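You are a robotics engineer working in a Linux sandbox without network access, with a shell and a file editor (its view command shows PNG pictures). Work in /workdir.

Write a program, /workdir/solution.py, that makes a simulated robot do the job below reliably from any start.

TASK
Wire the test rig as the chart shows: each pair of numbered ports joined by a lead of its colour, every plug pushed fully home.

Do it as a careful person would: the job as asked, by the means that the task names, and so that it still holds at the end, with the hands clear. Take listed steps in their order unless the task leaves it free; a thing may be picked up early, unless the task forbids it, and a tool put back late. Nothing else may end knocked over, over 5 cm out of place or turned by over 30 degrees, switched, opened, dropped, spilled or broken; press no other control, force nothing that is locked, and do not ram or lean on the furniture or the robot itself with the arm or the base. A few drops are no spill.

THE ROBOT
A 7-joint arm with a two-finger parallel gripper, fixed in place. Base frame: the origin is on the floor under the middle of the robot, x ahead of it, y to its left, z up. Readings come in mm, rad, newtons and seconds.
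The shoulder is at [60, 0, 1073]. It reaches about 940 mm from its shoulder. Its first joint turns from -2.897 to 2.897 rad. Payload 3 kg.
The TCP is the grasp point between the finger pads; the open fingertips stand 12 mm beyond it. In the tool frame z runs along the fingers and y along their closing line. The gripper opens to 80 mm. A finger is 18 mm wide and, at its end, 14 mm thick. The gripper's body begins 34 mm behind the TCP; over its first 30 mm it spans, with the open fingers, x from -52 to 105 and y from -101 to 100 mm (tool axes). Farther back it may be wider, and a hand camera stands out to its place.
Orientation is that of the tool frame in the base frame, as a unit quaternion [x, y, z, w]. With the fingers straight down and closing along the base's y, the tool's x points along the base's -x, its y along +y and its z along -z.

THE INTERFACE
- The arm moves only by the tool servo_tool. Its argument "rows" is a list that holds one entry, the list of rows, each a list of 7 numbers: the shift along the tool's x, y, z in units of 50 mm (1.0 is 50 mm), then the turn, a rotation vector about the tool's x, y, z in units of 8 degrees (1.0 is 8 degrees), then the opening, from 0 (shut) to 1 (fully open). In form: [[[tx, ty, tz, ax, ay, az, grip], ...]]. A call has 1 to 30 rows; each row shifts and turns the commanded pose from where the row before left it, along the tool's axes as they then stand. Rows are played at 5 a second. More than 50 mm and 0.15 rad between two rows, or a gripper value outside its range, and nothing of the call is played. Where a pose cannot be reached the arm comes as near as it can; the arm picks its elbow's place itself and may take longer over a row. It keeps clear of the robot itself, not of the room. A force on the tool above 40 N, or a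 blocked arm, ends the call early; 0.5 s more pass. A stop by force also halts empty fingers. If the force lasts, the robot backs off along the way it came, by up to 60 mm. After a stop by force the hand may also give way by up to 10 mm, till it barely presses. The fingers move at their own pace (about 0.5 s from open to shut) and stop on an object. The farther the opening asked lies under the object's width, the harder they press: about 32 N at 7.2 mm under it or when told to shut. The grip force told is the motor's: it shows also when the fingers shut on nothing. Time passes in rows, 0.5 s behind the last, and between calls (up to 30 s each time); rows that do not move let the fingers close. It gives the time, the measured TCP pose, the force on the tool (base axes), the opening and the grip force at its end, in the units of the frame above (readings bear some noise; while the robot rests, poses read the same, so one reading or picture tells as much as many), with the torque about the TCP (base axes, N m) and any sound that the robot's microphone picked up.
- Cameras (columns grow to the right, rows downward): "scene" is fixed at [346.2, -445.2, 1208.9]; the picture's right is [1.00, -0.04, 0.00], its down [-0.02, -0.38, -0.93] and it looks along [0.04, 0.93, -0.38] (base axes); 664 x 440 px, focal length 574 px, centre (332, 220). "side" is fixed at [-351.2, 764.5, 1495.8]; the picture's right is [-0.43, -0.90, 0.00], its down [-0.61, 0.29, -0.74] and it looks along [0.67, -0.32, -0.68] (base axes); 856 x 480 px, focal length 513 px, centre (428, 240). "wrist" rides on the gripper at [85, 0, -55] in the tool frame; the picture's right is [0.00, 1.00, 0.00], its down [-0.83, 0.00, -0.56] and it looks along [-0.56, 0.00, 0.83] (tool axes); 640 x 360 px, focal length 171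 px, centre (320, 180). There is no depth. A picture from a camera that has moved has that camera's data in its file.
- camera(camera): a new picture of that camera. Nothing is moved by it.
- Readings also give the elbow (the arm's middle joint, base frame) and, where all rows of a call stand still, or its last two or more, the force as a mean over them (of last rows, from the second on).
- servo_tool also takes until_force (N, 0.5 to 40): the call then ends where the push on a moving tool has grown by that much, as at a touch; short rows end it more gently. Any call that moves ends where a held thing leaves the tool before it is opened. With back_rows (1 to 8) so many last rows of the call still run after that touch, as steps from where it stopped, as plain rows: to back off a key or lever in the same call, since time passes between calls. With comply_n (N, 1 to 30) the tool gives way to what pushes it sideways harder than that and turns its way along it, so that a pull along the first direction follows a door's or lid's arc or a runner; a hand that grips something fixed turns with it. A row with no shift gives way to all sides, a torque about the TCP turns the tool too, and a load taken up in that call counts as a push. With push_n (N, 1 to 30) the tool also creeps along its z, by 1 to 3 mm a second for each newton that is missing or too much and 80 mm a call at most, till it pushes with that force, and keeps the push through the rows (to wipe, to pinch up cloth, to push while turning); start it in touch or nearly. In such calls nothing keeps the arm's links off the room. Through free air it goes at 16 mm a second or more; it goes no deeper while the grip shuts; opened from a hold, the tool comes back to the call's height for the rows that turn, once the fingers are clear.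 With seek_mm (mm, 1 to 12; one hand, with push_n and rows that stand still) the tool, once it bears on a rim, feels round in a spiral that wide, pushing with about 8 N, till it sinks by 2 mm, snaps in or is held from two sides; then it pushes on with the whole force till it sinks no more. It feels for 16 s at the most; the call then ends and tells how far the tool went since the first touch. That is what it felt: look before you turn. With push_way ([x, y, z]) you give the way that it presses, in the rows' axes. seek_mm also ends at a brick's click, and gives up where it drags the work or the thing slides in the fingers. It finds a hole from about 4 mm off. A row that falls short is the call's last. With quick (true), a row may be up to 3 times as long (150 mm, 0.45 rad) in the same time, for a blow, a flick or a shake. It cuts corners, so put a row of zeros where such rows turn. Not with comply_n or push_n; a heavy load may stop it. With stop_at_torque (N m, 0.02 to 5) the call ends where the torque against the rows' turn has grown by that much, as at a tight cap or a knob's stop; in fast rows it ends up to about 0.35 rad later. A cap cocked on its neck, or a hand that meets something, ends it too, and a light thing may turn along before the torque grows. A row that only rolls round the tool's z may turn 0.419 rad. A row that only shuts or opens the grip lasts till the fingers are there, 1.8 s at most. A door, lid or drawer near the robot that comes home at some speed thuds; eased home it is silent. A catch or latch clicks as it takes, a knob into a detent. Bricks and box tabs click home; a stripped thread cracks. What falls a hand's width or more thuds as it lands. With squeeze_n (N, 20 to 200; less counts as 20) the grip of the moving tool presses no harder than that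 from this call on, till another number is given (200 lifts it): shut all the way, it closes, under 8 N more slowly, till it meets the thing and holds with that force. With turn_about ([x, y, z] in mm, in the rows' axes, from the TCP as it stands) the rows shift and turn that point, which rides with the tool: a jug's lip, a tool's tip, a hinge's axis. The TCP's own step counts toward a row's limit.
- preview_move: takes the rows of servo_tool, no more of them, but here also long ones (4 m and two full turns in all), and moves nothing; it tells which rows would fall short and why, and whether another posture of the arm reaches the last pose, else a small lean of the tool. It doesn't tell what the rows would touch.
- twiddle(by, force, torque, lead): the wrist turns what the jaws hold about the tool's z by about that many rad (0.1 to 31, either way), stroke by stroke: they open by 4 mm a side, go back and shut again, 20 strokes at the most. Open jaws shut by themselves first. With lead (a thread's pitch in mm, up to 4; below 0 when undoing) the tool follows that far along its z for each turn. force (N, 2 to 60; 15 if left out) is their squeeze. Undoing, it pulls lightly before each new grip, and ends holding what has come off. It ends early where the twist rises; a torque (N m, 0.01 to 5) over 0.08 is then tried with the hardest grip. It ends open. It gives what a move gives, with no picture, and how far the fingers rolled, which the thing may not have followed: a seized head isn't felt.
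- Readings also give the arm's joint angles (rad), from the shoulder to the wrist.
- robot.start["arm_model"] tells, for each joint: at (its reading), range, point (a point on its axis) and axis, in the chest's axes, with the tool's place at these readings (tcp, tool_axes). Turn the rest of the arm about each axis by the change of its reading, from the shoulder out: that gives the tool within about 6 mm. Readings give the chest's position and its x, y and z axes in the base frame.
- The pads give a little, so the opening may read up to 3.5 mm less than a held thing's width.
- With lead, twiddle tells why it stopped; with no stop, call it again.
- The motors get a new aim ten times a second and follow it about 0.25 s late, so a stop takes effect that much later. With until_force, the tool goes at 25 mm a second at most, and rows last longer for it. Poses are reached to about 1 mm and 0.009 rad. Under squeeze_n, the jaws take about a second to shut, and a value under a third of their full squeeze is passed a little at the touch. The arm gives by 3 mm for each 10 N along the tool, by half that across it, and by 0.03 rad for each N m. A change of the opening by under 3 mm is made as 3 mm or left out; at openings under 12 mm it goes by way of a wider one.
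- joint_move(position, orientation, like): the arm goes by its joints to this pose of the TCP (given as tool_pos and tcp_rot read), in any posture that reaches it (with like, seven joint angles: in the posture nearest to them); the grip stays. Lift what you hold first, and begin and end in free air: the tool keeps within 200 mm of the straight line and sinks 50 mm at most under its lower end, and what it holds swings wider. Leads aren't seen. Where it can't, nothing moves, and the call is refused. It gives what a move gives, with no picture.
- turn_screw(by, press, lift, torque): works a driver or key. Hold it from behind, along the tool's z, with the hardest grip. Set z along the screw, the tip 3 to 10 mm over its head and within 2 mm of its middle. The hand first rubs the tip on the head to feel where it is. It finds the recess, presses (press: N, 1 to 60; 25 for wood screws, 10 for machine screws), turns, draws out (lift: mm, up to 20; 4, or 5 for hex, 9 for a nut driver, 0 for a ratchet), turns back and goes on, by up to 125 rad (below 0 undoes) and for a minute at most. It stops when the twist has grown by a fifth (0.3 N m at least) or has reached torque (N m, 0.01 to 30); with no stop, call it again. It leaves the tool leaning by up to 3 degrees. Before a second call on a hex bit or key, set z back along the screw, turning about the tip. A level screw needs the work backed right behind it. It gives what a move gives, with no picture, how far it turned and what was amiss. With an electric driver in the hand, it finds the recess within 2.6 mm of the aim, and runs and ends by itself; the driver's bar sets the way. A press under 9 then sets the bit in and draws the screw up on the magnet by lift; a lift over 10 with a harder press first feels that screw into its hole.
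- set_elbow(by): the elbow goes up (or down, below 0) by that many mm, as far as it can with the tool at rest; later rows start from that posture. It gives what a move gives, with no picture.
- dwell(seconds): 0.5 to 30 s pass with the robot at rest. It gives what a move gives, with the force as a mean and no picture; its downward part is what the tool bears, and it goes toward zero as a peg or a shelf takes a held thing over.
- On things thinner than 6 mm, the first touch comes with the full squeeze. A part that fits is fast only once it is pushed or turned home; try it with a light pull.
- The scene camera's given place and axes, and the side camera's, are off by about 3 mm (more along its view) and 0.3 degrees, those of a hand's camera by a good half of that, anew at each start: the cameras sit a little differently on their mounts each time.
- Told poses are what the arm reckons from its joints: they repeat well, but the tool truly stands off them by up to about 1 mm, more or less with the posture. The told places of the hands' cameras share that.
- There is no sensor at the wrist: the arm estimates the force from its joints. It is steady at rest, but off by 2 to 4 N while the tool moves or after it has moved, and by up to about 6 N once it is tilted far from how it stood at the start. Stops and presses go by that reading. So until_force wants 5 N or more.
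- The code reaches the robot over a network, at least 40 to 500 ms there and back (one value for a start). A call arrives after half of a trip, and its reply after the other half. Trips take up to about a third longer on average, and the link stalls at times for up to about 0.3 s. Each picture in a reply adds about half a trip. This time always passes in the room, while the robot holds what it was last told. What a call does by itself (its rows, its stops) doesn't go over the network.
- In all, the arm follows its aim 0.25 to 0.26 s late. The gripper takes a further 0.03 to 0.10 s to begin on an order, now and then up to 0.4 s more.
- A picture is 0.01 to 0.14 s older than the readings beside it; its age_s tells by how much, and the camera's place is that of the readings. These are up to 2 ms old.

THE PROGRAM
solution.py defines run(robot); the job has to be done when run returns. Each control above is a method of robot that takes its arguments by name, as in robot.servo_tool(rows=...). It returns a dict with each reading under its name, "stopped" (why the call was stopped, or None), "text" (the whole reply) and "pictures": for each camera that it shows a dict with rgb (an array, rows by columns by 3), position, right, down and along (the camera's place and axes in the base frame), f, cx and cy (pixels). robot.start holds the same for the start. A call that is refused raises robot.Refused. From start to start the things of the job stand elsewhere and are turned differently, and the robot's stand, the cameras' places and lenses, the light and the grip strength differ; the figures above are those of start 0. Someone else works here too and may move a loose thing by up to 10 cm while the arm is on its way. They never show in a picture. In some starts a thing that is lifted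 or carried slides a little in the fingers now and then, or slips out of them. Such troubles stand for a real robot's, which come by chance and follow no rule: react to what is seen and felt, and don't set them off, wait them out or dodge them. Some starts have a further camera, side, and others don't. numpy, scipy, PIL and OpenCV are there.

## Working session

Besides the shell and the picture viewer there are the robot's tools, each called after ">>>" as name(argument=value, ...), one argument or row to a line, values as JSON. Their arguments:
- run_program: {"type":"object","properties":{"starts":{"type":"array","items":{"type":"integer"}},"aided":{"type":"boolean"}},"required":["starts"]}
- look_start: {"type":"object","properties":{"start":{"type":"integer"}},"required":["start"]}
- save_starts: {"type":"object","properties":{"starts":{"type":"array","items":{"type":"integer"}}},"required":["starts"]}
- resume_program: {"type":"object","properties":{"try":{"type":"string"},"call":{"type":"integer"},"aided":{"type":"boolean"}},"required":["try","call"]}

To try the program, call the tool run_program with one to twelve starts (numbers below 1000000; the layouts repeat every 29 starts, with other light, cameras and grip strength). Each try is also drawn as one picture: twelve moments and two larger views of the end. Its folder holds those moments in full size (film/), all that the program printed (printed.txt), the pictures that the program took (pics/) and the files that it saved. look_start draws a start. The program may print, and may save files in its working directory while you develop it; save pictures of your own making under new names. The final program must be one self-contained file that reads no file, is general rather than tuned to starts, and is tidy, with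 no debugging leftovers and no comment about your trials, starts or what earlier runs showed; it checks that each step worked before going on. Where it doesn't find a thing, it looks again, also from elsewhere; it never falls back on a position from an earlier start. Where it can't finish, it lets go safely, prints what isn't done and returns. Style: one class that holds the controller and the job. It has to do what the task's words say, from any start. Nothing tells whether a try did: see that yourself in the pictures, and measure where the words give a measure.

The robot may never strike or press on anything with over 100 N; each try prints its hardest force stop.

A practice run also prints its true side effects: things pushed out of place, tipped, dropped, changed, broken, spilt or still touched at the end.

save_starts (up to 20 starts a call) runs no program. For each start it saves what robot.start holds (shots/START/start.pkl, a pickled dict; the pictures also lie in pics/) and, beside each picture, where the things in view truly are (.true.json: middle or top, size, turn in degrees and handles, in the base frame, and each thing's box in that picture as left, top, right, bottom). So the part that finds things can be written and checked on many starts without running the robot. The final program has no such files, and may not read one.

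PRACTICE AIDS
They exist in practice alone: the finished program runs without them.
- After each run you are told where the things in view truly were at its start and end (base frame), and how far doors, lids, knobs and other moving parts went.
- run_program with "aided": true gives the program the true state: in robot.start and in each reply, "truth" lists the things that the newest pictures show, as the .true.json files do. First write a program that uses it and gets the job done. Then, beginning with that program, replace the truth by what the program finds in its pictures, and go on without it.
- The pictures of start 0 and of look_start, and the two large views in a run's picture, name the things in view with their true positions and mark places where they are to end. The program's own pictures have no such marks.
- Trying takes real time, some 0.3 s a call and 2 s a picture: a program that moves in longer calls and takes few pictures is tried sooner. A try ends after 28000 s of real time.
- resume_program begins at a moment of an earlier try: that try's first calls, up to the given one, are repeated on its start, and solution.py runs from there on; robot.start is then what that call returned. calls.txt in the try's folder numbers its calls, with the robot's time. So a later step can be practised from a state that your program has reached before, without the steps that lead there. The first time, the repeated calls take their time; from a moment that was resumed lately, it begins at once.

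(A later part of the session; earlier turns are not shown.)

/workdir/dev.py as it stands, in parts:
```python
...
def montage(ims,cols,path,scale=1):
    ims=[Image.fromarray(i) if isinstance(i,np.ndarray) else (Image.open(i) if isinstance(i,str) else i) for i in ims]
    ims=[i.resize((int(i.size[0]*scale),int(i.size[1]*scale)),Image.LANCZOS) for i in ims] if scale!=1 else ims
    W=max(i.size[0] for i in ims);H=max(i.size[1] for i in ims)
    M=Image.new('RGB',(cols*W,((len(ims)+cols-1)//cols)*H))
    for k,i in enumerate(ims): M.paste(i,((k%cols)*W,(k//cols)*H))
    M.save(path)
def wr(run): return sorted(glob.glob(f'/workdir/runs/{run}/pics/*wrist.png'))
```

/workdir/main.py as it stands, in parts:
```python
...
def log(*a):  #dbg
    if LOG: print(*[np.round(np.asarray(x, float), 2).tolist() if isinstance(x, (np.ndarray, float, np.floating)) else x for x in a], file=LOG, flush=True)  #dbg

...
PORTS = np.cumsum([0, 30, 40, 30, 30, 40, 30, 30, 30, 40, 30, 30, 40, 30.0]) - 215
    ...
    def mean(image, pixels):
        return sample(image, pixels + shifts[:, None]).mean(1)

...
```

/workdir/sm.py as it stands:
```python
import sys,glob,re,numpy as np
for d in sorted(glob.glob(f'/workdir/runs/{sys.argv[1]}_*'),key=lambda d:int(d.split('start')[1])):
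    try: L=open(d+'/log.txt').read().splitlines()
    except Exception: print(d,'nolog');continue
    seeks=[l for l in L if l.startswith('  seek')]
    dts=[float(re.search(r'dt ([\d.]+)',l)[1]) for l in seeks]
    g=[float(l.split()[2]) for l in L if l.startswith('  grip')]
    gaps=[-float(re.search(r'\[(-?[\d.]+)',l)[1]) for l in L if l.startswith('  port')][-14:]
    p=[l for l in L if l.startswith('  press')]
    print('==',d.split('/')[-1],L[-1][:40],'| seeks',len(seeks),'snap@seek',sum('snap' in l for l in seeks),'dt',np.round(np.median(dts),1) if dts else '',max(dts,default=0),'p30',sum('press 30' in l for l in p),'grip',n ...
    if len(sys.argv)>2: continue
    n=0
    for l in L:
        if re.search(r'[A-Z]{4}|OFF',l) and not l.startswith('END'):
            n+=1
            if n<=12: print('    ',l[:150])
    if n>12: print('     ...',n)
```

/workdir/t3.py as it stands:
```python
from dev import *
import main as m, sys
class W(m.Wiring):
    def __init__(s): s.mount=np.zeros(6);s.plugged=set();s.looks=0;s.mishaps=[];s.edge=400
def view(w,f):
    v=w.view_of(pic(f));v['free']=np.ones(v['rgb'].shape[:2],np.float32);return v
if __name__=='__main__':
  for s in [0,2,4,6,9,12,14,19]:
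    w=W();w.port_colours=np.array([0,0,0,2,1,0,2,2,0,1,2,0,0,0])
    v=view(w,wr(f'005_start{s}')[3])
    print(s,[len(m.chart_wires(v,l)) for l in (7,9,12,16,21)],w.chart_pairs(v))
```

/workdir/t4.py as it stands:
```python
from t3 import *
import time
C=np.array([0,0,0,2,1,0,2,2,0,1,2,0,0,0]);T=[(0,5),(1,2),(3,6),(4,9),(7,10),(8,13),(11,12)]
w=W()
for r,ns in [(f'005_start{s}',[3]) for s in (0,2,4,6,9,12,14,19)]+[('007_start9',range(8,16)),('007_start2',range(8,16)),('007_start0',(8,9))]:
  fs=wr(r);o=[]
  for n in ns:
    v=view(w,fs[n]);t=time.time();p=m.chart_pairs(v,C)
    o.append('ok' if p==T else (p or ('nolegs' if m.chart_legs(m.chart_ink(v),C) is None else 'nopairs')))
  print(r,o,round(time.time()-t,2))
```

View /workdir/v/a.png

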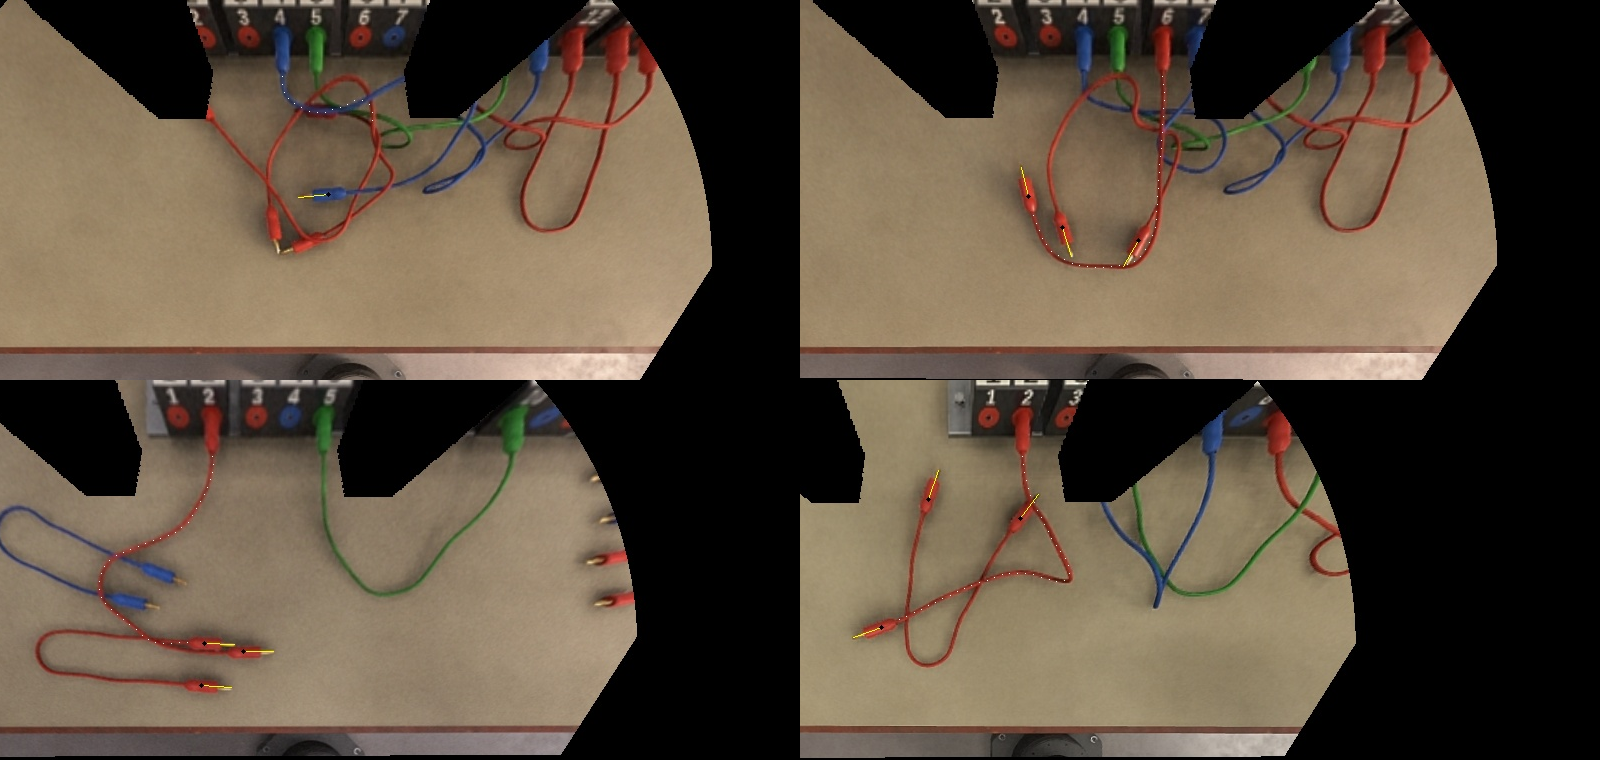

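```bash
cd /workdir; python - <<'E'
import glob,re,numpy as np
from main import PORTS
rows=[]
for d in sorted(glob.glob('runs/01[01]_start*')):
    L=open(d+'/log.txt').read().splitlines();st=0
    for l in L:
        if l.startswith('landing'):
            port=int(l.split()[2]);land=np.array(eval(re.search(r'\[.*?\]',l)[0]));st=1
        elif 'FAILED' in l: st=0
        elif l.startswith('mate') and st==1: st=2
        elif l.startswith('pick ') and st==2:
            p=np.array(eval(re.search(r'\[.*?\]',l)[0]));st=0
            v=np.array([PORTS[port],45])-land;D=np.linalg.norm(v);u=v/D
            e=p-land
            rows.append([D,abs(u[0]),e@u,e[0]*np.sign(u[0]),e[1],np.linalg.norm(e),land[1]])
r=np.array(rows);print(len(r));np.set_printoptions(precision=1,suppress=True)
print('mean',r.mean(0),'sd',r.std(0))
for lo,hi in((0,180),(180,215),(215,235),(235,260)):
    k=(r[:,0]>=lo)&(r[:,0]<hi);print(lo,hi,k.sum(),r[k].mean(0),r[k].std(0))
print(np.percentile(r[:,5],[50,75,90,100]))
E
```

```text
101
mean [221.    0.8  24.3  33.6  12.   42.5 158.5] sd [17.8  0.1 33.4 46.  20.4 44.8 27. ]
0 180 7 [165.5   0.5  17.4   2.1 -17.9  54.8 190. ] [ 7.7  0.1 22.9 60.9 30.5 44.3  0. ]
180 215 9 [203.7   0.7  13.5  21.3   2.5  26.7 190. ] [ 9.   0.  12.1 14.5 11.7  9.5  0. ]
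215 235 78 [225.7   0.9  25.4  37.2  16.2  42.9 151.3] [ 1.9  0.1 36.4 47.2 17.9 48.5 24.4]
235 260 7 [246.    0.9  32.3  41.7   8.   44.8 167.1] [ 6.5  0.1 18.2 15.7 11.2 13.1 31.9]
[ 32.2  48.3  63.1 421.7]
```

```bash
cd /workdir; cp main.py solution.py; python -c "import main"; python t4.py 2>&1 | tail -3
```

```text
007_start9 ['ok', 'ok', 'ok', 'ok', 'ok', 'ok', 'ok', 'ok'] 0.48
007_start2 ['ok', 'ok', 'ok', 'ok', 'ok', 'ok', 'ok', 'ok'] 0.47
007_start0 ['ok', 'ok'] 0.43
```

>>> run_program(
  starts=[30,32,34,40,42,33],
)

```text
start 30: the program ran to its end; ended at 952 s after 498 calls; force stops 0; side effects: none; picture: runs/012_start30/film.png
truly, at the start (base frame, mm): red lead middle [21.0, 650.0, 743.0]; red plug middle [77.0, 564.0, 746.0], turned 91.0 degrees; red plug middle [107.0, 593.0, 746.0], turned 103.0 degrees; red lead middle [449.0, 154.0, 743.0]; red plug middle [418.0, 252.0, 746.0], turned 26.0 degrees; red plug middle [460.0, 256.0, 746.0], turned 21.0 degrees; blue lead middle [207.0, 584.0, 743.0]; blue plug middle [289.0, 523.0, 746.0], turned 169.0 degrees; blue plug middle [309.0, 560.0, 746.0], turned 153.0 degrees; green lead middle [405.0, 374.0, 743.0]; green plug middle [336.0, 451.0, 746.0], turned 157.0 degrees; green plug middle [372.0, 472.0, 746.0], turned 105.0 degrees; blue lead middle [781.0, 254.0, 743.0]; blue plug middle [678.0, 264.0, 746.0], turned -168.0 degrees; blue plug middle [691.0, 304.0, 746.0], turned 177.0 degrees; red lead middle [107.0, 635.0, 743.0]
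truly, at the end (base frame, mm): red lead middle [319.0, 536.0, 763.0]; red plug middle [311.0, 654.0, 766.0], turned 162.0 degrees; red plug middle [432.0, 535.0, 766.0], turned 134.0 degrees; red lead middle [511.0, 327.0, 757.0]; red plug middle [566.0, 401.0, 766.0], turned -39.0 degrees; red plug middle [595.0, 373.0, 766.0], turned 135.0 degrees; blue lead middle [342.0, 511.0, 768.0]; blue plug middle [453.0, 514.0, 766.0], turned 164.0 degrees; blue plug middle [382.0, 585.0, 766.0], turned 140.0 degrees; green lead middle [414.0, 459.0, 762.0]; green plug middle [404.0, 563.0, 766.0], turned -45.0 degrees; green plug middle [524.0, 443.0, 766.0], turned -34.0 degrees; blue lead middle [445.0, 397.0, 755.0]; blue plug middle [545.0, 422.0, 766.0], turned -56.0 degrees; blue plug middle [474.0, 493.0, 766.0], turned 148.0 degrees; red lead middle [272.0, 560.0, 756.0]
The rig is wired.

start 32: the program ran to its end; ended at 1476 s after 750 calls; force stops 0; side effects: none; picture: runs/012_start32/film.png
truly, at the start (base frame, mm): red lead middle [508.0, 364.0, 743.0]; red plug middle [518.0, 261.0, 746.0], turned 70.0 degrees; red plug middle [558.0, 274.0, 746.0], turned 85.0 degrees; red lead middle [462.0, -155.0, 743.0]; red plug middle [449.0, -50.0, 746.0], turned 117.0 degrees; red plug middle [489.0, -64.0, 746.0], turned 31.0 degrees; blue lead middle [466.0, 484.0, 743.0]; blue plug middle [460.0, 382.0, 746.0], turned 126.0 degrees; blue plug middle [501.0, 388.0, 746.0], turned -82.0 degrees; green lead middle [449.0, 19.0, 743.0]; green plug middle [486.0, 113.0, 746.0], turned 73.0 degrees; green plug middle [523.0, 92.0, 746.0], turned 43.0 degrees; blue lead middle [550.0, -276.0, 743.0]; blue plug middle [575.0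, -176.0, 746.0], turned 93.0 degrees; blue plug middle [612.0, -195.0, 746.0], turned 79.0 degrees; red lead middle [619.0, 455.0, 743.0]
truly, at the end (base frame, mm): red lead middle [544.0, 272.0, 751.0]; red plug middle [634.0, 313.0, 766.0], turned 169.0 degrees; red plug middle [634.0, 273.0, 766.0], turned 91.0 degrees; red lead middle [580.0, -5.0, 772.0]; red plug middle [634.0, 83.0, 766.0], turned -90.0 degrees; red plug middle [634.0, -87.0, 766.0], turned -91.0 degrees; blue lead middle [554.0, 29.0, 778.0]; blue plug middle [634.0, 113.0, 766.0], turned -71.0 degrees; blue plug middle [634.0, 13.0, 766.0], turned -97.0 degrees; green lead middle [543.0, 133.0, 754.0]; green plug middle [634.0, 213.0, 766.0], turned -89.0 degrees; green plug middle [634.0, 43.0, 766.0], turned 85.0 degrees; blue lead middle [554.0, 181.0, 760.0]; blue plug middle [634.0, 243.0, 766.0], turned -50.0 degrees; blue plug middle [634.0, 143.0, 766.0], turned 89.0 degrees; red lead middle [565.0, 240.0, 751.0]
The rig is wired.

start 34: the program ran to its end; ended at 757 s after 407 calls; force stops 0; side effects: none; picture: runs/012_start34/film.png
truly, at the start (base frame, mm): red lead middle [-14.0, 530.0, 743.0]; red plug middle [39.0, 441.0, 746.0], turned 88.0 degrees; red plug middle [70.0, 469.0, 746.0], turned 101.0 degrees; red lead middle [564.0, 146.0, 743.0]; red plug middle [507.0, 223.0, 746.0], turned 129.0 degrees; red plug middle [540.0, 249.0, 746.0], turned 73.0 degrees; blue lead middle [78.0, 589.0, 743.0]; blue plug middle [107.0, 491.0, 746.0], turned 144.0 degrees; blue plug middle [144.0, 511.0, 746.0], turned 135.0 degrees; green lead middle [410.0, 202.0, 743.0]; green plug middle [376.0, 298.0, 746.0], turned 135.0 degrees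; green plug middle [417.0, 304.0, 746.0], turned 83.0 degrees; blue lead middle [703.0, 131.0, 743.0]; blue plug middle [600.0, 132.0, 746.0], turned -117.0 degrees; blue plug middle [609.0, 173.0, 746.0], turned -178.0 degrees; red lead middle [155.0, 442.0, 743.0]
truly, at the end (base frame, mm): red lead middle [282.0, 445.0, 765.0]; red plug middle [396.0, 429.0, 766.0], turned 103.0 degrees; red plug middle [276.0, 549.0, 766.0], turned 134.0 degrees; red lead middle [463.0, 243.0, 752.0]; red plug middle [559.0, 267.0, 766.0], turned 131.0 degrees; red plug middle [531.0, 294.0, 766.0], turned 60.0 degrees; blue lead middle [336.0, 379.0, 766.0]; blue plug middle [418.0, 408.0, 766.0], turned -46.0 degrees; blue plug middle [347.0, 479.0, 766.0], turned 60.0 degrees; green lead middle [364.0, 334.0, 751.0]; green plug middle [368.0, 458.0, 766.0], turned -35.0 degrees; green plug middle [488.0, 338.0, 766.0], turned -35.0 degrees; blue lead middle [410.0, 296.0, 765.0]; blue plug middle [439.0, 387.0, 766.0], turned -45.0 degrees; blue plug middle [510.0, 316.0, 766.0], turned -87.0 degrees; red lead middle [241.0, 445.0, 751.0]
The rig is wired.

start 40: the program ran to its end; ended at 779 s after 410 calls; force stops 0; side effects: none; picture: runs/012_start40/film.png
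truly, at the start (base frame, mm): red lead middle [181.0, 529.0, 743.0]; red plug middle [267.0, 474.0, 746.0], turned 115.0 degrees; red plug middle [282.0, 513.0, 746.0], turned 127.0 degrees; red lead middle [657.0, 259.0, 743.0]; red plug middle [580.0, 328.0, 746.0], turned 81.0 degrees; red plug middle [614.0, 353.0, 746.0], turned 124.0 degrees; blue lead middle [145.0, 675.0, 743.0]; blue plug middle [207.0, 593.0, 746.0], turned 165.0 degrees; blue plug middle [235.0, 625.0, 746.0], turned 156.0 degrees; green lead middle [422.0, 438.0, 743.0]; green plug middle [365.0, 524.0, 746.0], turned 149.0 degrees; green plug middle [404.0, 539.0, 746.0], turned 96.0 degrees; blue lead middle [734.0, 228.0, 744.0]; blue plug middle [639.0, 267.0, 746.0], turned -68.0 degrees; blue plug middle [663.0, 304.0, 746.0], turned -133.0 degrees; red lead middle [275.0, 702.0, 743.0]
truly, at the end (base frame, mm): red lead middle [351.0, 552.0, 752.0]; red plug middle [403.0, 634.0, 766.0], turned -162.0 degrees; red plug middle [432.0, 606.0, 766.0], turned 160.0 degrees; red lead middle [579.0, 327.0, 750.0]; red plug middle [665.0, 373.0, 766.0], turned 133.0 degrees; red plug middle [637.0, 401.0, 766.0], turned 26.0 degrees; blue lead middle [435.0, 483.0, 766.0]; blue plug middle [523.0, 514.0, 766.0], turned -72.0 degrees; blue plug middle [453.0, 585.0, 766.0], turned -35.0 degrees; green lead middle [470.0, 447.0, 758.0]; green plug middle [594.0, 443.0, 766.0], turned 121.0 degrees; green plug middle [474.0, 564.0, 766.0], turned 136.0 degrees; blue lead middle [523.0, 392.0, 757.0]; blue plug middle [545.0, 493.0, 766.0], turned -98.0 degrees; blue plug middle [616.0, 422.0, 766.0], turned 127.0 degrees; red lead middle [377.0, 531.0, 752.0]
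The rig is wired.

start 42: the program ran to its end; ended at 991 s after 472 calls; force stops 0; side effects: none; picture: runs/012_start42/film.png
truly, at the start (base frame, mm): red lead middle [96.0, 573.0, 743.0]; red plug middle [155.0, 484.0, 746.0], turned 164.0 degrees; red plug middle [179.0, 518.0, 746.0], turned -47.0 degrees; red lead middle [457.0, 153.0, 743.0]; red plug middle [375.0, 210.0, 746.0], turned 99.0 degrees; red plug middle [402.0, 242.0, 746.0], turned -162.0 degrees; blue lead middle [146.0, 603.0, 744.0]; blue plug middle [223.0, 537.0, 746.0], turned -126.0 degrees; blue plug middle [245.0, 572.0, 746.0], turned -166.0 degrees; green lead middle [374.0, 275.0, 743.0]; green plug middle [293.0, 339.0, 746.0], turned 165.0 degrees; green plug middle [325.0, 366.0, 746.0], turned 116.0 degrees; blue lead middle [599.0, 265.0, 743.0]; blue plug middle [502.0, 302.0, 746.0], turned 176.0 degrees; blue plug middle [525.0, 337.0, 746.0], turned 162.0 degrees; red lead middle [84.0, 778.0, 743.0]
truly, at the end (base frame, mm): red lead middle [203.0, 563.0, 754.0]; red plug middle [290.0, 606.0, 766.0], turned 127.0 degrees; red plug middle [262.0, 634.0, 766.0], turned -75.0 degrees; red lead middle [430.0, 345.0, 760.0]; red plug middle [545.0, 351.0, 766.0], turned -45.0 degrees; red plug middle [425.0, 472.0, 766.0], turned 135.0 degrees; blue lead middle [278.0, 494.0, 754.0]; blue plug middle [312.0, 585.0, 766.0], turned -33.0 degrees; blue plug middle [382.0, 514.0, 766.0], turned -45.0 degrees; green lead middle [328.0, 441.0, 750.0]; green plug middle [333.0, 564.0, 766.0], turned -48.0 degrees; green plug middle [453.0, 444.0, 766.0], turned -12.0 degrees; blue lead middle [366.0, 394.0, 761.0]; blue plug middle [474.0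, 422.0, 766.0], turned 137.0 degrees; blue plug middle [404.0, 493.0, 766.0], turned 136.0 degrees; red lead middle [249.0, 542.0, 753.0]
The rig is wired.

start 33: the program ran to its end; ended at 891 s after 423 calls; force stops 0; side effects: none; picture: runs/012_start33/film.png
truly, at the start (base frame, mm): red lead middle [97.0, 638.0, 743.0]; red plug middle [137.0, 555.0, 746.0], turned 56.0 degrees; red plug middle [177.0, 569.0, 746.0], turned -176.0 degrees; red lead middle [499.0, 303.0, 744.0]; red plug middle [401.0, 322.0, 746.0], turned 117.0 degrees; red plug middle [415.0, 362.0, 746.0], turned 143.0 degrees; blue lead middle [152.0, 723.0, 743.0]; blue plug middle [206.0, 635.0, 746.0], turned 155.0 degrees; blue plug middle [237.0, 664.0, 746.0], turned 156.0 degrees; green lead middle [237.0, 392.0, 743.0]; green plug middle [162.0, 462.0, 746.0], turned 162.0 degrees; green plug middle [197.0, 486.0, 746.0], turned 110.0 degrees; blue lead middle [565.0, 380.0, 743.0]; blue plug middle [465.0, 395.0, 746.0], turned 167.0 degrees; blue plug middle [477.0, 435.0, 746.0], turned 154.0 degrees; red lead middle [66.0, 736.0, 743.0]
truly, at the end (base frame, mm): red lead middle [246.0, 597.0, 752.0]; red plug middle [361.0, 606.0, 766.0], turned 149.0 degrees; red plug middle [241.0, 726.0, 766.0], turned 150.0 degrees; red lead middle [438.0, 399.0, 754.0]; red plug middle [524.0, 444.0, 766.0], turned -41.0 degrees; red plug middle [495.0, 472.0, 766.0], turned -55.0 degrees; blue lead middle [307.0, 548.0, 751.0]; blue plug middle [312.0, 656.0, 766.0], turned 141.0 degrees; blue plug middle [382.0, 585.0, 767.0], turned 1.0 degrees; green lead middle [391.0, 533.0, 751.0]; green plug middle [453.0, 514.0, 766.0], turned -25.0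 degrees; green plug middle [333.0, 634.0, 766.0], turned 130.0 degrees; blue lead middle [367.0, 467.0, 759.0]; blue plug middle [474.0, 493.0, 766.0], turned 131.0 degrees; blue plug middle [404.0, 564.0, 766.0], turned 135.0 degrees; red lead middle [225.0, 690.0, 760.0]
The rig is wired.
```

```bash
cd /workdir; sed -i "s/if re.search(r'\[A-Z\]{4}|OFF',l) and not l.startswith('END'):/if (re.search(r'[A-Z]{4}',l) or (l.startswith('OFF') and np.linalg.norm(eval(re.search(r'\\\\[.*?\\\\]',l)[0]))>5)) and not l.startswith(('END','PUT')):/; s/n<=12/n<=24/; s/n>12/n>24/" sm.py; python sm.py 012
```

```text
== 012_start30 END 951.7 [] | seeks 14 snap@seek 2 dt 8.6 10.4 p30 8 grip 40.1 gaps -0.33 1.57
     SETTLE 12 0 3.77 False
     SETTLE 12 1 3.58 False
     SETTLE 9 0 3.8 False
     SETTLE 9 1 3.9 False
     SETTLE 9 2 3.77 False
     LIFT stopped stopped in row 6: the force on the tool changed by as much as was asked; the commanded pose now lies on the row's line, as far along as t
     FAILED first 4
     DRAW OUT [-241.0, 115.0]
       TOUCHED at 2.56
== 012_start32 END 1475.7 [] | seeks 19 snap@seek 7 dt 6.7 18.1 p30 4 grip 36.849999999999994 gaps 0.11 0.92
     FAILED first 9
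     FAILED first 9
     FAILED first 9
     FAILED second 9
     mate COST 4.61
     SETTLE 9 0 1.64 False
     SETTLE 9 1 None False
     SETTLE 9 0 None False
     FAILED mate 14
     UNPLUG 14 [0.2, 1.1, -0.4] 11.3 None
     FAILED second 9
     mate COST 4.81
     SETTLE 9 0 None False
     FAILED second 9
     FAILED mate 14
     UNPLUG 14 [1.4, 1.9, -0.7] 11.3 None
     FAILED second 9
     mate COST 3.23
     FAILED second 9
     FAILED second 9
     UNPLUG 14 [0.5, 0.0, -0.6] 11.3 None
== 012_start33 END 891.0 [] | seeks 14 snap@seek 4 dt 8.4 17.9 p30 0 grip 32.150000000000006 gaps -0.18 1.17
== 012_start34 END 756.8 [] | seeks 14 snap@seek 1 dt 7.2 9.8 p30 3 grip 36.0 gaps -0.13 1.25
     SETTLE 14 0 4.27 False
== 012_start40 END 778.7 [] | seeks 14 snap@seek 5 dt 8.2 14.7 p30 0 grip 38.05 gaps 0.15 0.86
     mate COST 2.25
== 012_start42 END 990.5 [] | seeks 15 snap@seek 3 dt 8.0 11.2 p30 3 grip 40.0 gaps -0.23 0.97
     mate COST 10.0
     FAILED mate 7
     UNPLUG 7 [-0.5, -0.1, -0.4] 10.9 None
     SETTLE 1 0 4.54 False
```

```bash
cd /workdir; grep -vE "^elbow|^OFF|^options|^landing|^  grip" runs/012_start32/log.txt | sed 's/^survey \(.*loose [0-9]*\).*/survey \1/; s/it sank and bears again, or/sank/; s/ shape \[.*hemmed/ hem/' | cut -c1-170 | sed -n 4,95p
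```

```text
survey 13 32.1 edge 287.0 loose 14
pick 15 46.0 red [310.48, 250.94] h 6.0 yaw 106.48 rise -0.42 hem 0.0 tcp 14.5 0.0
  held 16 [-0.99, 0.08, -5.49] 14.91 shape 0.96 expected [0.0, -8.78] -0.42 change 10.02 opening 10.7
FAILED first 9
PUT DOWN [130.0, 110.0] 10.7
survey 20 92.7 edge 287.0 loose 14
pick 22 106.7 red [198.58, 157.02] h 6.0 yaw 70.24 rise -1.3 hem 0.0 tcp 14.5 0.0
  held 23 [-1.3, 0.08, -5.01] 19.27 shape 0.95 expected [0.0, -8.38] -1.3 change 16.0 opening 10.7
FAILED first 9
PUT DOWN [-20.0, 210.0] 10.7
survey 27 154.6 edge 287.0 loose 14
pick 29 169.4 red [253.42, 145.2] h 6.0 yaw -92.55 rise -1.06 hem 0.0 tcp 14.5 0.0
  held 30 [-0.79, 0.0, -5.49] 19.54 shape 0.96 expected [0.0, -9.18] -1.06 change 16.44 opening 10.7
FAILED first 9
PUT DOWN [170.0, 110.0] 10.7
survey 34 211.5 edge 287.0 loose 14
pick 36 225.2 red [235.8, 146.68] h 6.0 yaw -100.47 rise -1.35 hem 0.0 tcp 14.5 0.0
  held 37 [-0.34, 0.02, -7.1] 0.66 shape 0.89 expected [0.0, -8.48] -1.35 change 0.62 opening 11.3
  seek 14 start [-0.21, -0.04, -0.01] err [11.93, 0.04, 0.05] dt 8.1 ang [0.2, 0.46, 0.69]  sank 11.3 snap
  press 22 out 16.48 [-20.73, 1.77, 1.35]  snap
mate 38 [360.0, 190.0] [(343, 179, 1.07, 3.3, 4.3)]
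pick 40 274.0 red [342.07, 178.76] h 8.0 yaw 159.79 rise -7.52 hem 0.0 tcp 16.5 0.0
  held 41 [-0.31, 0.49, -5.03] 13.85 shape 0.95 expected [0.0, -9.29] -7.52 change 18.45 opening 11.3
FAILED second 9
PUT DOWN [190.0, 110.0] 11.3
mate 42 [190.0, 110.0] [(123, 151, 0.97, 19.1, 37.4), (195, 103, 0.68, 3.6, 7.2)]
mate COST 4.61
pick 44 307.9 red [194.93, 103.26] h 10.63 yaw 7.98 rise -19.92 hem 0.04 tcp 19.13 0.0
  held 45 [-0.28, -0.2, -3.84] 5.11 shape 0.85 expected [0.0, -8.45] -19.92 change 24.41 opening 11.3
  seek 9 start [0.16, -0.1, 0.35] err [7.24, 0.35, -7.4] dt 9.8 ang [-0.17, 2.11, -0.35]  sank 11.3 
  press 22 out 18.18 [-20.64, 0.54, -1.36]  
  press 30 out 17.58 [-27.97, 1.05, -5.46]  
  port 9 46 [-1.64, 1.52, -0.01] shape 0.57
SETTLE 9 0 1.64 False
  press 22 out 15.88 [-21.47, 2.74, 3.8]  
  press 30 out 11.08 [-33.58, 1.9, 1.22]  
  port 9 47 [0.0, 0.0, 0.0] shape -1.03
SETTLE 9 1 None False
survey 51 368.5 edge 287.0 loose 13
pick 53 383.2 red [-92.47, 190.92] h 6.0 yaw 148.97 rise -1.07 hem 0.0 tcp 14.5 0.0
  held 54 [-0.46, 0.25, -8.51] 5.21 shape 0.94 expected [0.0, -7.98] -1.07 change 1.31 opening 10.7
  seek 12 start [0.1, 0.18, 0.53] err [9.01, -0.01, -1.06] dt 4.6 ang [0.31, 0.79, -0.22]  sank 10.7 
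  press 22 out 15.04 [-20.85, 1.42, 0.09]  snap
mate 55 [290.0, 190.0] [(245, 219, 1.11, 1.7, 4.4)]
pick 57 437.9 red [245.85, 219.07] h 6.0 yaw -99.42 rise -0.68 hem 0.0 tcp 14.5 0.0
  held 58 [-0.11, 0.17, -9.6] 2.39 shape 0.92 expected [0.0, -8.98] -0.68 change 0.38 opening 10.7
  seek 13 start [0.43, -0.1, 0.37] err [9.05, -0.19, -0.88] dt 9.1 ang [-1.52, 1.1, 0.43]  sank 10.7 
  press 22 out 15.87 [-20.99, -0.52, 1.64]  snap
survey 62 478.6 edge 287.0 loose 11
pick 64 495.6 red [-245.85, 77.04] h 6.0 yaw 249.08 rise -1.36 hem 0.0 tcp 14.5 0.03
  held 65 [-0.03, -0.03, -8.87] 1.19 shape 0.9 expected [0.0, -8.58] -1.36 change 0.22 opening 10.7
  seek 1 start [0.26, 0.11, 0.02] err [8.7, -0.18, -0.27] dt 3.3 ang [0.19, 0.43, -0.69]  sank 10.7 
  press 22 out 16.04 [-18.54, -0.68, 1.49]  snap
mate 66 [-70.0, 190.0] [(-97, 209, 1.12, 1.5, 10.1), (-140, 127, 1.06, 6.9, 25.6), (-153, 87, 1.05, 5.7, 25.7)]
pick 68 546.4 red [-97.78, 208.8] h 7.4 yaw 248.22 rise 4.67 hem 0.0 tcp 15.9 0.0
  held 69 [-0.21, -0.25, -8.89] 5.0 shape 0.85 expected [0.0, -8.58] 4.67 change 0.03 opening 11.0
  seek 6 start [-0.36, -0.17, -0.17] err [12.24, -0.36, -0.79] dt 8.6 ang [-0.15, 0.55, -0.01]  sank 11.0 snap
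  press 22 out 15.23 [-22.14, 1.06, -0.89]  snap
survey 73 588.9 edge 287.0 loose 9
pick 75 599.3 red [-139.87, 126.91] h 6.0 yaw -72.62 rise -0.61 hem 0.0 tcp 14.5 0.0
  held 76 [0.13, 0.14, -8.8] 0.94 shape 0.9 expected [0.0, -8.68] -0.61 change 0.08 opening 10.7
  seek 2 start [-0.73, -0.1, 0.91] err [13.87, -0.11, -0.25] dt 4.7 ang [-0.03, 0.75, 0.0]  sank 10.7 snap
  press 22 out 15.75 [-23.72, 0.99, 0.44]  snap
mate 77 [-70.0, 190.0] [(-90, 188, 1.05, 4.5, 5.5), (75, 13, 1.02, 25.1, 31.1)]
pick 79 651.9 red [-91.18, 188.9] h 6.0 yaw 128.53 rise -0.93 hem 0.0 tcp 14.5 0.0
  held 80 [0.02, -0.41, -8.06] 0.68 shape 0.9 expected [0.0, -8.38] -0.93 change 0.11 opening 10.7
  seek 3 start [-0.16, -0.18, 0.35] err [9.31, -0.54, -0.02] dt 3.8 ang [0.31, 0.93, -0.23]  sank 10.7 
  press 22 out 16.28 [-23.09, 0.19, -0.5]  snap
survey 84 689.7 edge 287.0 loose 7
pick 86 698.8 blue [310.22, 71.74] h 6.0 yaw 64.52 rise 1.44 hem 0.0 tcp 14.5 0.0
  held 87 [-0.85, 0.03, -9.68] 5.77 shape 0.95 expected [0.0, -8.88] 1.44 change 0.84 opening 10.7
  seek 4 start [0.15, 0.15, -0.68] err [9.63, -0.23, 0.04] dt 3.7 ang [-0.15, 0.41, -0.0]  sank 10.7 
  press 22 out 14.79 [-19.89, 1.14, -0.93]  snap
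mate 88 [-330.0, 120.0] [(-186, 167, 1.15, 15.4, 35.4), (-251, 191, 1.15, 2.6, 28.6), (-300, 145, 1.11, 1.9, 10.6)]
pick 90 747.3 blue [-300.02, 145.56] h 6.0 yaw 102.02 rise 1.88 hem 0.0 tcp 14.5 0.0
  held 91 [-1.04, -0.45, -7.32] 0.73 shape 0.95 expected [0.0, -8.48] 1.88 change 0.55 opening 11.3
  seek 7 start [0.46, 0.75, -0.24] err [7.44, -0.32, 0.31] dt 3.2 ang [-0.26, 0.76, -0.0]  sank 11.3 
  press 22 out 15.85 [-17.07, 1.16, 1.12]  snap
survey 95 783.2 edge 287.0 loose 5
pick 97 791.9 green [20.95, 160.94] h 6.0 yaw 53.99 rise -2.19 hem 0.0 tcp 14.5 0.0
  held 98 [-0.61, 0.13, -9.34] 3.28 shape 0.96 expected [0.0, -8.28] -2.19 change 1.25 opening 10.7
  seek 5 start [0.09, -0.27, 0.3] err [8.66, -0.13, -0.46] dt 6.7 ang [0.19, 0.25, -0.23]  sank 10.7 
  press 22 out 15.31 [-20.43, 0.86, 0.95]  snap
mate 99 [90.0, 190.0] [(55, 192, 1.13, 1.5, 3.2)]
pick 101 846.8 green [54.68, 191.65] h 6.0 yaw -98.39 rise -1.91 hem 0.0 tcp 14.5 0.0
  held 102 [-0.4, 0.04, -8.73] 2.22 shape 0.95 expected [0.0, -8.68] -1.91 change 0.55 opening 10.7
  seek 10 start [0.16, -0.11, 0.4] err [10.05, 0.07, -0.12] dt 8.7 ang [-0.6, 0.76, 0.22]  sank 10.7 
  press 22 out 15.41 [-21.41, 2.13, -0.35]  snap
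survey 106 888.4 edge 287.0 loose 3
pick 108 900.4 blue [-185.79, 167.8] h 6.07 yaw 179.87 rise 1.38 hem 0.0 tcp 14.57 0.0
  held 109 [-0.65, 0.07, -8.45] 3.18 shape 0.95 expected [0.0, -8.01] 1.38 change 0.21 opening 11.0
  seek 11 start [-0.46, -0.49, -0.43] err [9.82, -0.13, 0.71] dt 3.9 ang [0.32, 0.7, 0.24]  sank 10.7 
```

```bash
cd /workdir; grep -vE "^elbow|^OFF|^options|^landing|^  grip" runs/012_start32/log.txt | sed 's/^survey \(.*loose [0-9]*\).*/survey \1/; s/it sank and bears again, or/sank/; s/ shape \[.*hemmed/ hem/' | cut -c1-170 | sed -n '100,200p' | grep -v "^  port [0-8] \|^  port 1[0-4]"; python - <<'E'
from dev import *
fs=wr('012_start32')
ims=[np.array(Image.open(fs[i]))[120:330,200:440] for i in (16,23,30,37,41,45,46,47)]
montage(ims,4,'v/a.png',1.7)
E
```

```text
  seek 8 start [0.08, -0.22, 1.21] err [7.02, -0.02, 0.38] dt 7.2 ang [0.08, -0.25, 0.0]  sank 10.7 
  press 22 out 21.47 [-21.23, -0.22, 0.93]  
  press 30 out 17.07 [-30.42, 0.32, 0.29]  snap
  port 9 116 [0.0, 0.0, 0.0] shape -1.05
  port 9 119 [0.0, 0.0, 0.0] shape -1.08
SETTLE 9 0 None False
mate 120 [227.38, 208.08] []
mate 121 [227.38, 208.08] []
mate 122 [227.38, 208.08] []
FAILED mate 14
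survey 126 1027.8 edge 287.0 loose 1
UNPLUG 14 [0.2, 1.1, -0.4] 11.3 None
  held 127 [0.75, 0.07, -7.81] 1.18 shape 0.89 expected [1.0, -7.5] 0.0 change 0.08 opening 11.3
  seek 14 start [0.42, 0.11, -0.28] err [12.43, 0.0, 0.12] dt 7.5 ang [0.32, 0.55, 0.46]  sank 11.3 snap
  press 22 out 16.78 [-23.74, 1.11, 0.84]  snap
mate 128 [420.0, 140.0] [(393, 138, 1.12, 4.4, 5.8)]
pick 130 1093.6 red [392.48, 138.42] h 6.0 yaw -93.43 rise -1.08 hem 0.0 tcp 14.5 0.0
  held 131 [-0.68, 0.47, -5.1] 15.02 shape 0.96 expected [0.0, -8.78] -1.08 change 11.37 opening 10.7
FAILED second 9
PUT DOWN [170.0, 150.0] 10.7
mate 132 [170.0, 150.0] [(162, 164, 0.82, 9.8, 12.4)]
mate COST 4.81
pick 134 1127.1 red [161.53, 164.58] h 6.0 yaw 58.19 rise -1.29 hem 0.16 tcp 14.5 0.0
  held 135 [6.99, -0.08, -5.65] 1.29 shape 0.71 expected [0.0, -10.18] -1.29 change 13.16 opening 11.0
  seek 9 start [0.47, -0.41, 0.28] err [6.71, -1.28, -0.64] dt 18.1 ang [0.1, 0.66, 1.15]  11.0 
  press 22 out 29.49 [-20.06, 1.86, 0.74]  
  press 30 out 18.89 [-16.02, 2.18, 2.29]  
  port 9 136 [0.0, 0.0, 0.0] shape -1.08
SETTLE 9 0 None False
FAILED second 9
mate 137 [161.66, 164.25] []
mate 138 [161.66, 164.25] []
mate 139 [161.66, 164.25] [(52, 29, 0.78, 11.1, 19.2)]
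FAILED mate 14
survey 146 1203.5 edge 287.0 loose 1
UNPLUG 14 [1.4, 1.9, -0.7] 11.3 None
  held 147 [0.88, 0.09, -7.58] 1.69 shape 0.9 expected [1.0, -7.5] 0.0 change 0.09 opening 11.3
  seek 14 start [-0.04, -0.49, -0.3] err [12.79, -0.24, 0.31] dt 6.5 ang [-0.15, 0.42, -0.35]  sank 11.3 snap
  press 22 out 16.58 [-22.34, 1.35, 0.75]  snap
mate 148 [400.0, 190.0] [(334, 138, 1.03, 5.5, 9.7)]
pick 150 1266.2 red [333.08, 138.58] h 6.67 yaw 149.79 rise -0.82 hem 0.0 tcp 15.17 0.0
  held 151 [-0.78, -0.18, -5.14] 15.59 shape 0.95 expected [0.0, -8.81] -0.82 change 11.69 opening 11.0
FAILED second 9
PUT DOWN [100.0, 120.0] 11.0
mate 152 [100.0, 120.0] [(99, 118, 0.98, 9.1, 9.4)]
mate COST 3.23
pick 154 1297.7 red [100.08, 119.88] h 7.98 yaw 14.24 rise 8.66 hem 0.09 tcp 16.48 0.0
  held 155 [2.1, 0.17, -7.85] 30.55 shape 0.96 expected [0.0, -8.8] 8.66 change 15.53 opening 11.0
FAILED second 9
PUT DOWN [60.0, 190.0] 11.0
mate 156 [60.0, 190.0] [(63, 185, 0.98, 7.8, 8.2)]
pick 158 1328.7 red [63.09, 184.37] h 6.0 yaw 52.0 rise -1.29 hem 0.0 tcp 14.5 0.0
  held 159 [-0.93, -0.51, -5.36] 16.53 shape 0.96 expected [0.0, -8.88] -1.29 change 12.91 opening 11.0
FAILED second 9
PUT DOWN [240.0, 110.0] 11.0
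survey 163 1365.2 edge 287.0 loose 1
UNPLUG 14 [0.5, 0.0, -0.6] 11.3 None
  held 164 [0.57, -0.23, -7.88] 1.59 shape 0.91 expected [1.0, -7.5] 0.0 change 0.14 opening 11.3
  seek 14 start [0.51, 0.75, -0.41] err [13.09, -0.38, 0.45] dt 6.6 ang [-0.03, 0.81, 0.11]  sank 10.7 snap
  press 22 out 16.38 [-20.78, 1.2, -0.88]  snap
mate 165 [400.0, 190.0] [(369, 164, 1.1, 4.8, 6.8)]
pick 167 1433.6 red [368.98, 164.82] h 6.28 yaw 172.3 rise -1.2 hem 0.0 tcp 14.78 0.0
  held 168 [-0.24, 0.19, -9.47] -0.43 shape 0.84 expected [0.0, -8.81] -1.2 change 0.14 opening 10.7
  seek 9 start [-0.27, -0.02, 0.36] err [11.93, -0.07, 0.13] dt 9.6 ang [-0.15, 0.59, 0.46]  sank 10.7 snap
  press 22 out 16.48 [-20.9, 0.95, 1.59]  snap
  port 9 171 [-0.18, -0.29, -0.0] shape 0.67
END 1475.7 []
```

View /workdir/v/a.png

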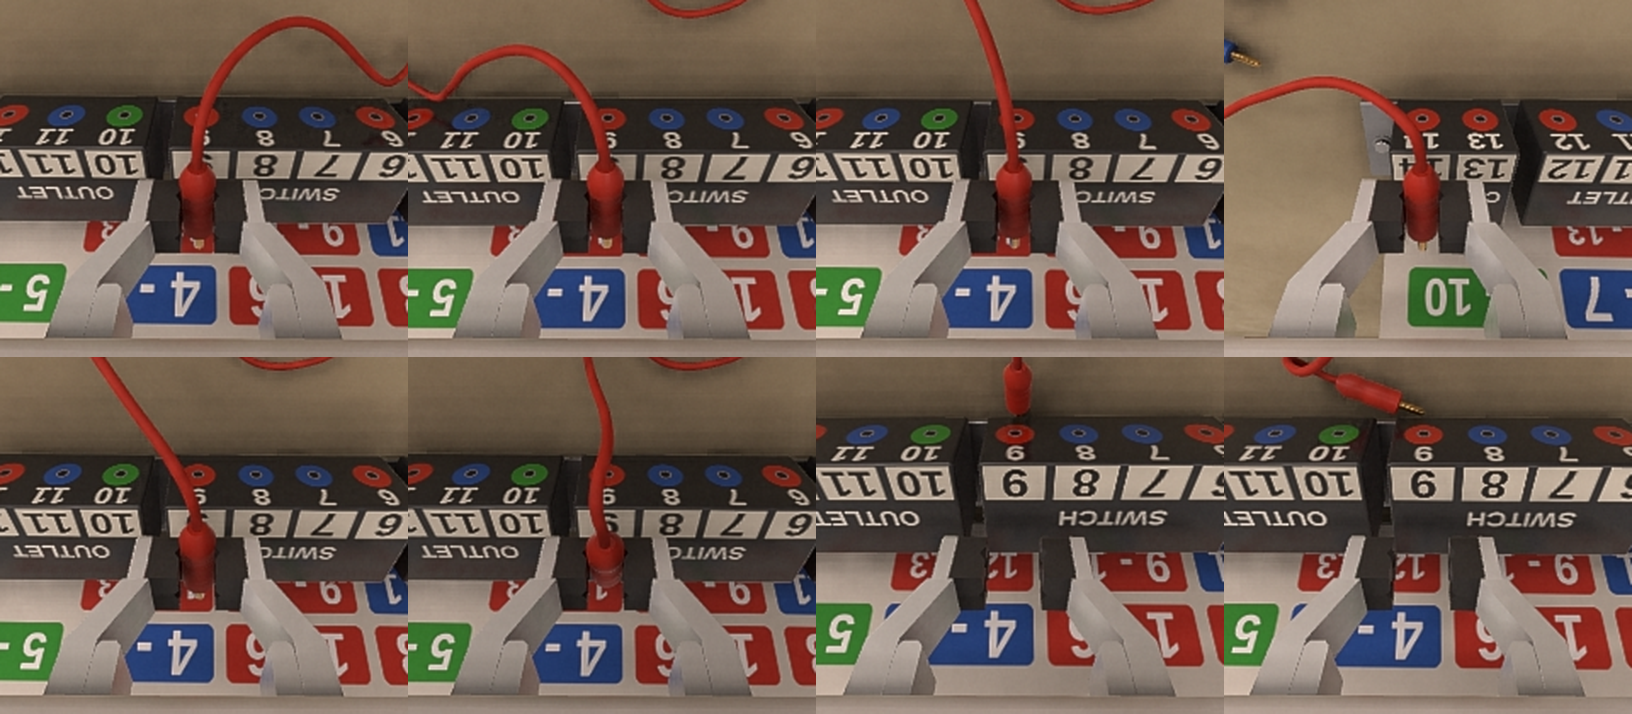

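```bash
cd /workdir; grep -E "^  seek|^  press|SETTLE|^  held|LIFT|FAILED|DRAW|TOUCH" runs/012_start30/log.txt | sed 's/it sank and bears again, or/sank/' | cut -c1-150 | grep -v "^  held" | head -70; for s in 34 42; do grep -E -B4 -A3 "SETTLE" runs/012_start$s/log.txt | cut -c1-150; done
```

```text
  seek 12 start [0.27, -0.19, 0.2] err [8.28, 0.25, -0.3] dt 9.7 ang [-1.01, 2.48, -0.12]  sank 10.6 
  press 22 out 19.9 [-22.07, 0.61, 0.38]  
  press 30 out 19.75 [-28.72, -0.09, -1.96]  
SETTLE 12 0 3.77 False
  press 22 out 20.6 [-21.75, 3.34, 2.12]  
  press 30 out 20.53 [-29.96, 3.58, 1.4]  
SETTLE 12 1 3.58 False
  press 22 out 19.19 [-21.01, 2.2, 2.17]  
  press 30 out 16.08 [-32.38, 1.78, 2.52]  snap
  seek 13 start [-0.23, 0.27, -0.37] err [12.87, 0.05, -0.29] dt 8.7 ang [0.12, 0.44, -0.07]  sank 10.9 snap
  press 22 out 15.27 [-19.37, 1.0, -0.44]  snap
  seek 14 start [0.57, 0.04, -0.07] err [12.69, -0.14, 0.02] dt 7.4 ang [-0.14, 0.4, -0.14]  sank 10.9 snap
  press 22 out 16.29 [-21.87, 1.74, 0.83]  snap
  seek 9 start [-0.03, -0.17, 0.14] err [9.15, 0.22, -0.7] dt 9.8 ang [-0.77, 2.24, -0.62]  sank 10.9 
  press 22 out 19.15 [-21.63, 1.6, -0.14]  
  press 30 out 19.01 [-30.59, 1.63, -1.83]  
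SETTLE 9 0 3.8 False
  press 22 out 20.5 [-25.4, -0.37, 1.01]  
  press 30 out 20.36 [-29.89, 0.36, -1.1]  
SETTLE 9 1 3.9 False
  press 22 out 20.5 [-20.58, -0.35, 1.12]  
  press 30 out 20.36 [-30.06, -0.41, 0.55]  
SETTLE 9 2 3.77 False
  press 22 out 17.1 [-18.17, 2.39, 1.31]  snap
  seek 10 start [0.01, 0.38, -0.33] err [9.72, 0.16, -0.87] dt 8.4 ang [-0.75, 0.46, -0.13]  sank 10.9 
  press 22 out 15.8 [-20.58, -0.1, 0.0]  snap
  seek 5 start [0.27, 0.07, -0.09] err [9.21, 0.06, -1.15] dt 7.3 ang [0.12, -0.07, -0.05]  sank 11.2 
  press 22 out 15.7 [-22.41, 2.26, 1.59]  snap
  seek 11 start [-0.51, -0.29, -0.45] err [11.15, 0.02, 0.69] dt 4.7 ang [0.01, 0.15, -0.21]  sank 10.9 
  press 22 out 16.47 [-21.22, 0.72, -0.23]  snap
  seek 8 start [0.27, 0.15, -0.19] err [9.88, -0.18, 0.51] dt 4.0 ang [0.12, 0.57, -0.05]  sank 10.9 
  press 22 out 15.87 [-22.1, -0.21, 0.29]  snap
  seek 1 start [-0.17, 0.29, -0.44] err [11.34, 0.14, -0.14] dt 10.0 ang [-0.51, 1.76, -0.43]  sank 10.6 
  press 22 out 16.27 [-20.65, 0.87, -0.51]  snap
  seek 6 start [-0.19, -0.36, -0.56] err [9.65, 0.36, 0.02] dt 9.6 ang [0.33, 1.31, 0.06]  sank 10.9 
  press 22 out 17.22 [-20.71, -0.27, 1.48]  
  press 30 out 15.53 [-28.42, -0.28, -0.67]  snap
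LIFT stopped stopped in row 6: the force on the tool changed by as much as was asked; the commanded pose now lies on the row's line, as far along as t
FAILED first 4
  seek 2 start [0.05, 0.03, -0.73] err [8.79, 0.15, -0.29] dt 8.1 ang [-0.03, 0.35, 0.12]  sank 10.9 
  press 22 out 15.94 [-19.03, 0.16, 0.72]  snap
  seek 3 start [0.5, 0.36, -0.09] err [11.17, -0.05, -0.5] dt 10.3 ang [-0.66, 0.99, -0.37]  sank 10.9 
  press 22 out 15.49 [-23.89, -0.27, 0.72]  snap
DRAW OUT [-241.0, 115.0]
  TOUCHED at 2.56
  seek 4 start [0.34, -0.7, -0.09] err [9.02, 0.06, 0.35] dt 7.6 ang [-0.14, 0.2, -0.04]  sank 10.9 
  press 22 out 18.85 [-23.73, 0.36, 0.34]  
  press 30 out 15.03 [-31.03, 1.16, -1.0]  snap
  seek 7 start [0.43, 0.54, 0.04] err [10.85, 0.28, 0.36] dt 10.4 ang [-0.75, 0.44, 0.46]  sank 10.6 
  press 22 out 16.05 [-22.61, -0.86, 0.82]  snap
  seek 14 start [0.19, 0.11, 0.44] err [9.45, -0.02, -0.55] dt 9.4 ang [-0.92, 2.38, -0.05]  it sank and bears again, or 10.8 
  press 22 out 19.54 [-22.18, -0.63, -2.06]  
  press 30 out 19.26 [-30.15, -0.54, -1.64]  
  port 14 76 [-4.27, 0.82, -0.0] shape 0.77
SETTLE 14 0 4.27 False
  grip 10.8 36.1 [0.46, -0.51, 0.48] [0.2, -1.1, 0.4] [0.218, 0.583, 0.195, 2.126, -0.248, 0.457, -0.18]
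  press 22 out 16.79 [-18.24, -0.56, -0.75]  snap
elbow 1.0 [0.24, -0.04, 0.37, 2.54, -0.05, 0.93, -0.15] [0.57, -0.04, 0.03, 2.54, -0.07, 0.93, -0.14] [0.4, -0.18, 0.22] 1.4 None
  seek 1 start [-0.33, 0.1, -0.18] err [10.91, -0.16, -0.83] dt 8.4 ang [-0.01, 0.43, -0.31]  it sank and bears again, or 10.9 
  press 22 out 21.18 [-22.7, -1.37, 0.61]  
  press 30 out 20.97 [-27.89, 1.06, -2.49]  
  port 1 99 [-4.54, -0.26, -0.0] shape 0.78
SETTLE 1 0 4.54 False
  grip 10.9 39.9 [0.22, -0.32, 0.02] [-3.9, 0.1, 1.2] [1.309, 0.792, 0.002, 1.698, 0.002, 0.649, 0.52]
  press 22 out 20.83 [-22.22, 0.57, 1.94]  
  press 30 out 15.59 [-30.14, 0.64, 1.88]  snap
```

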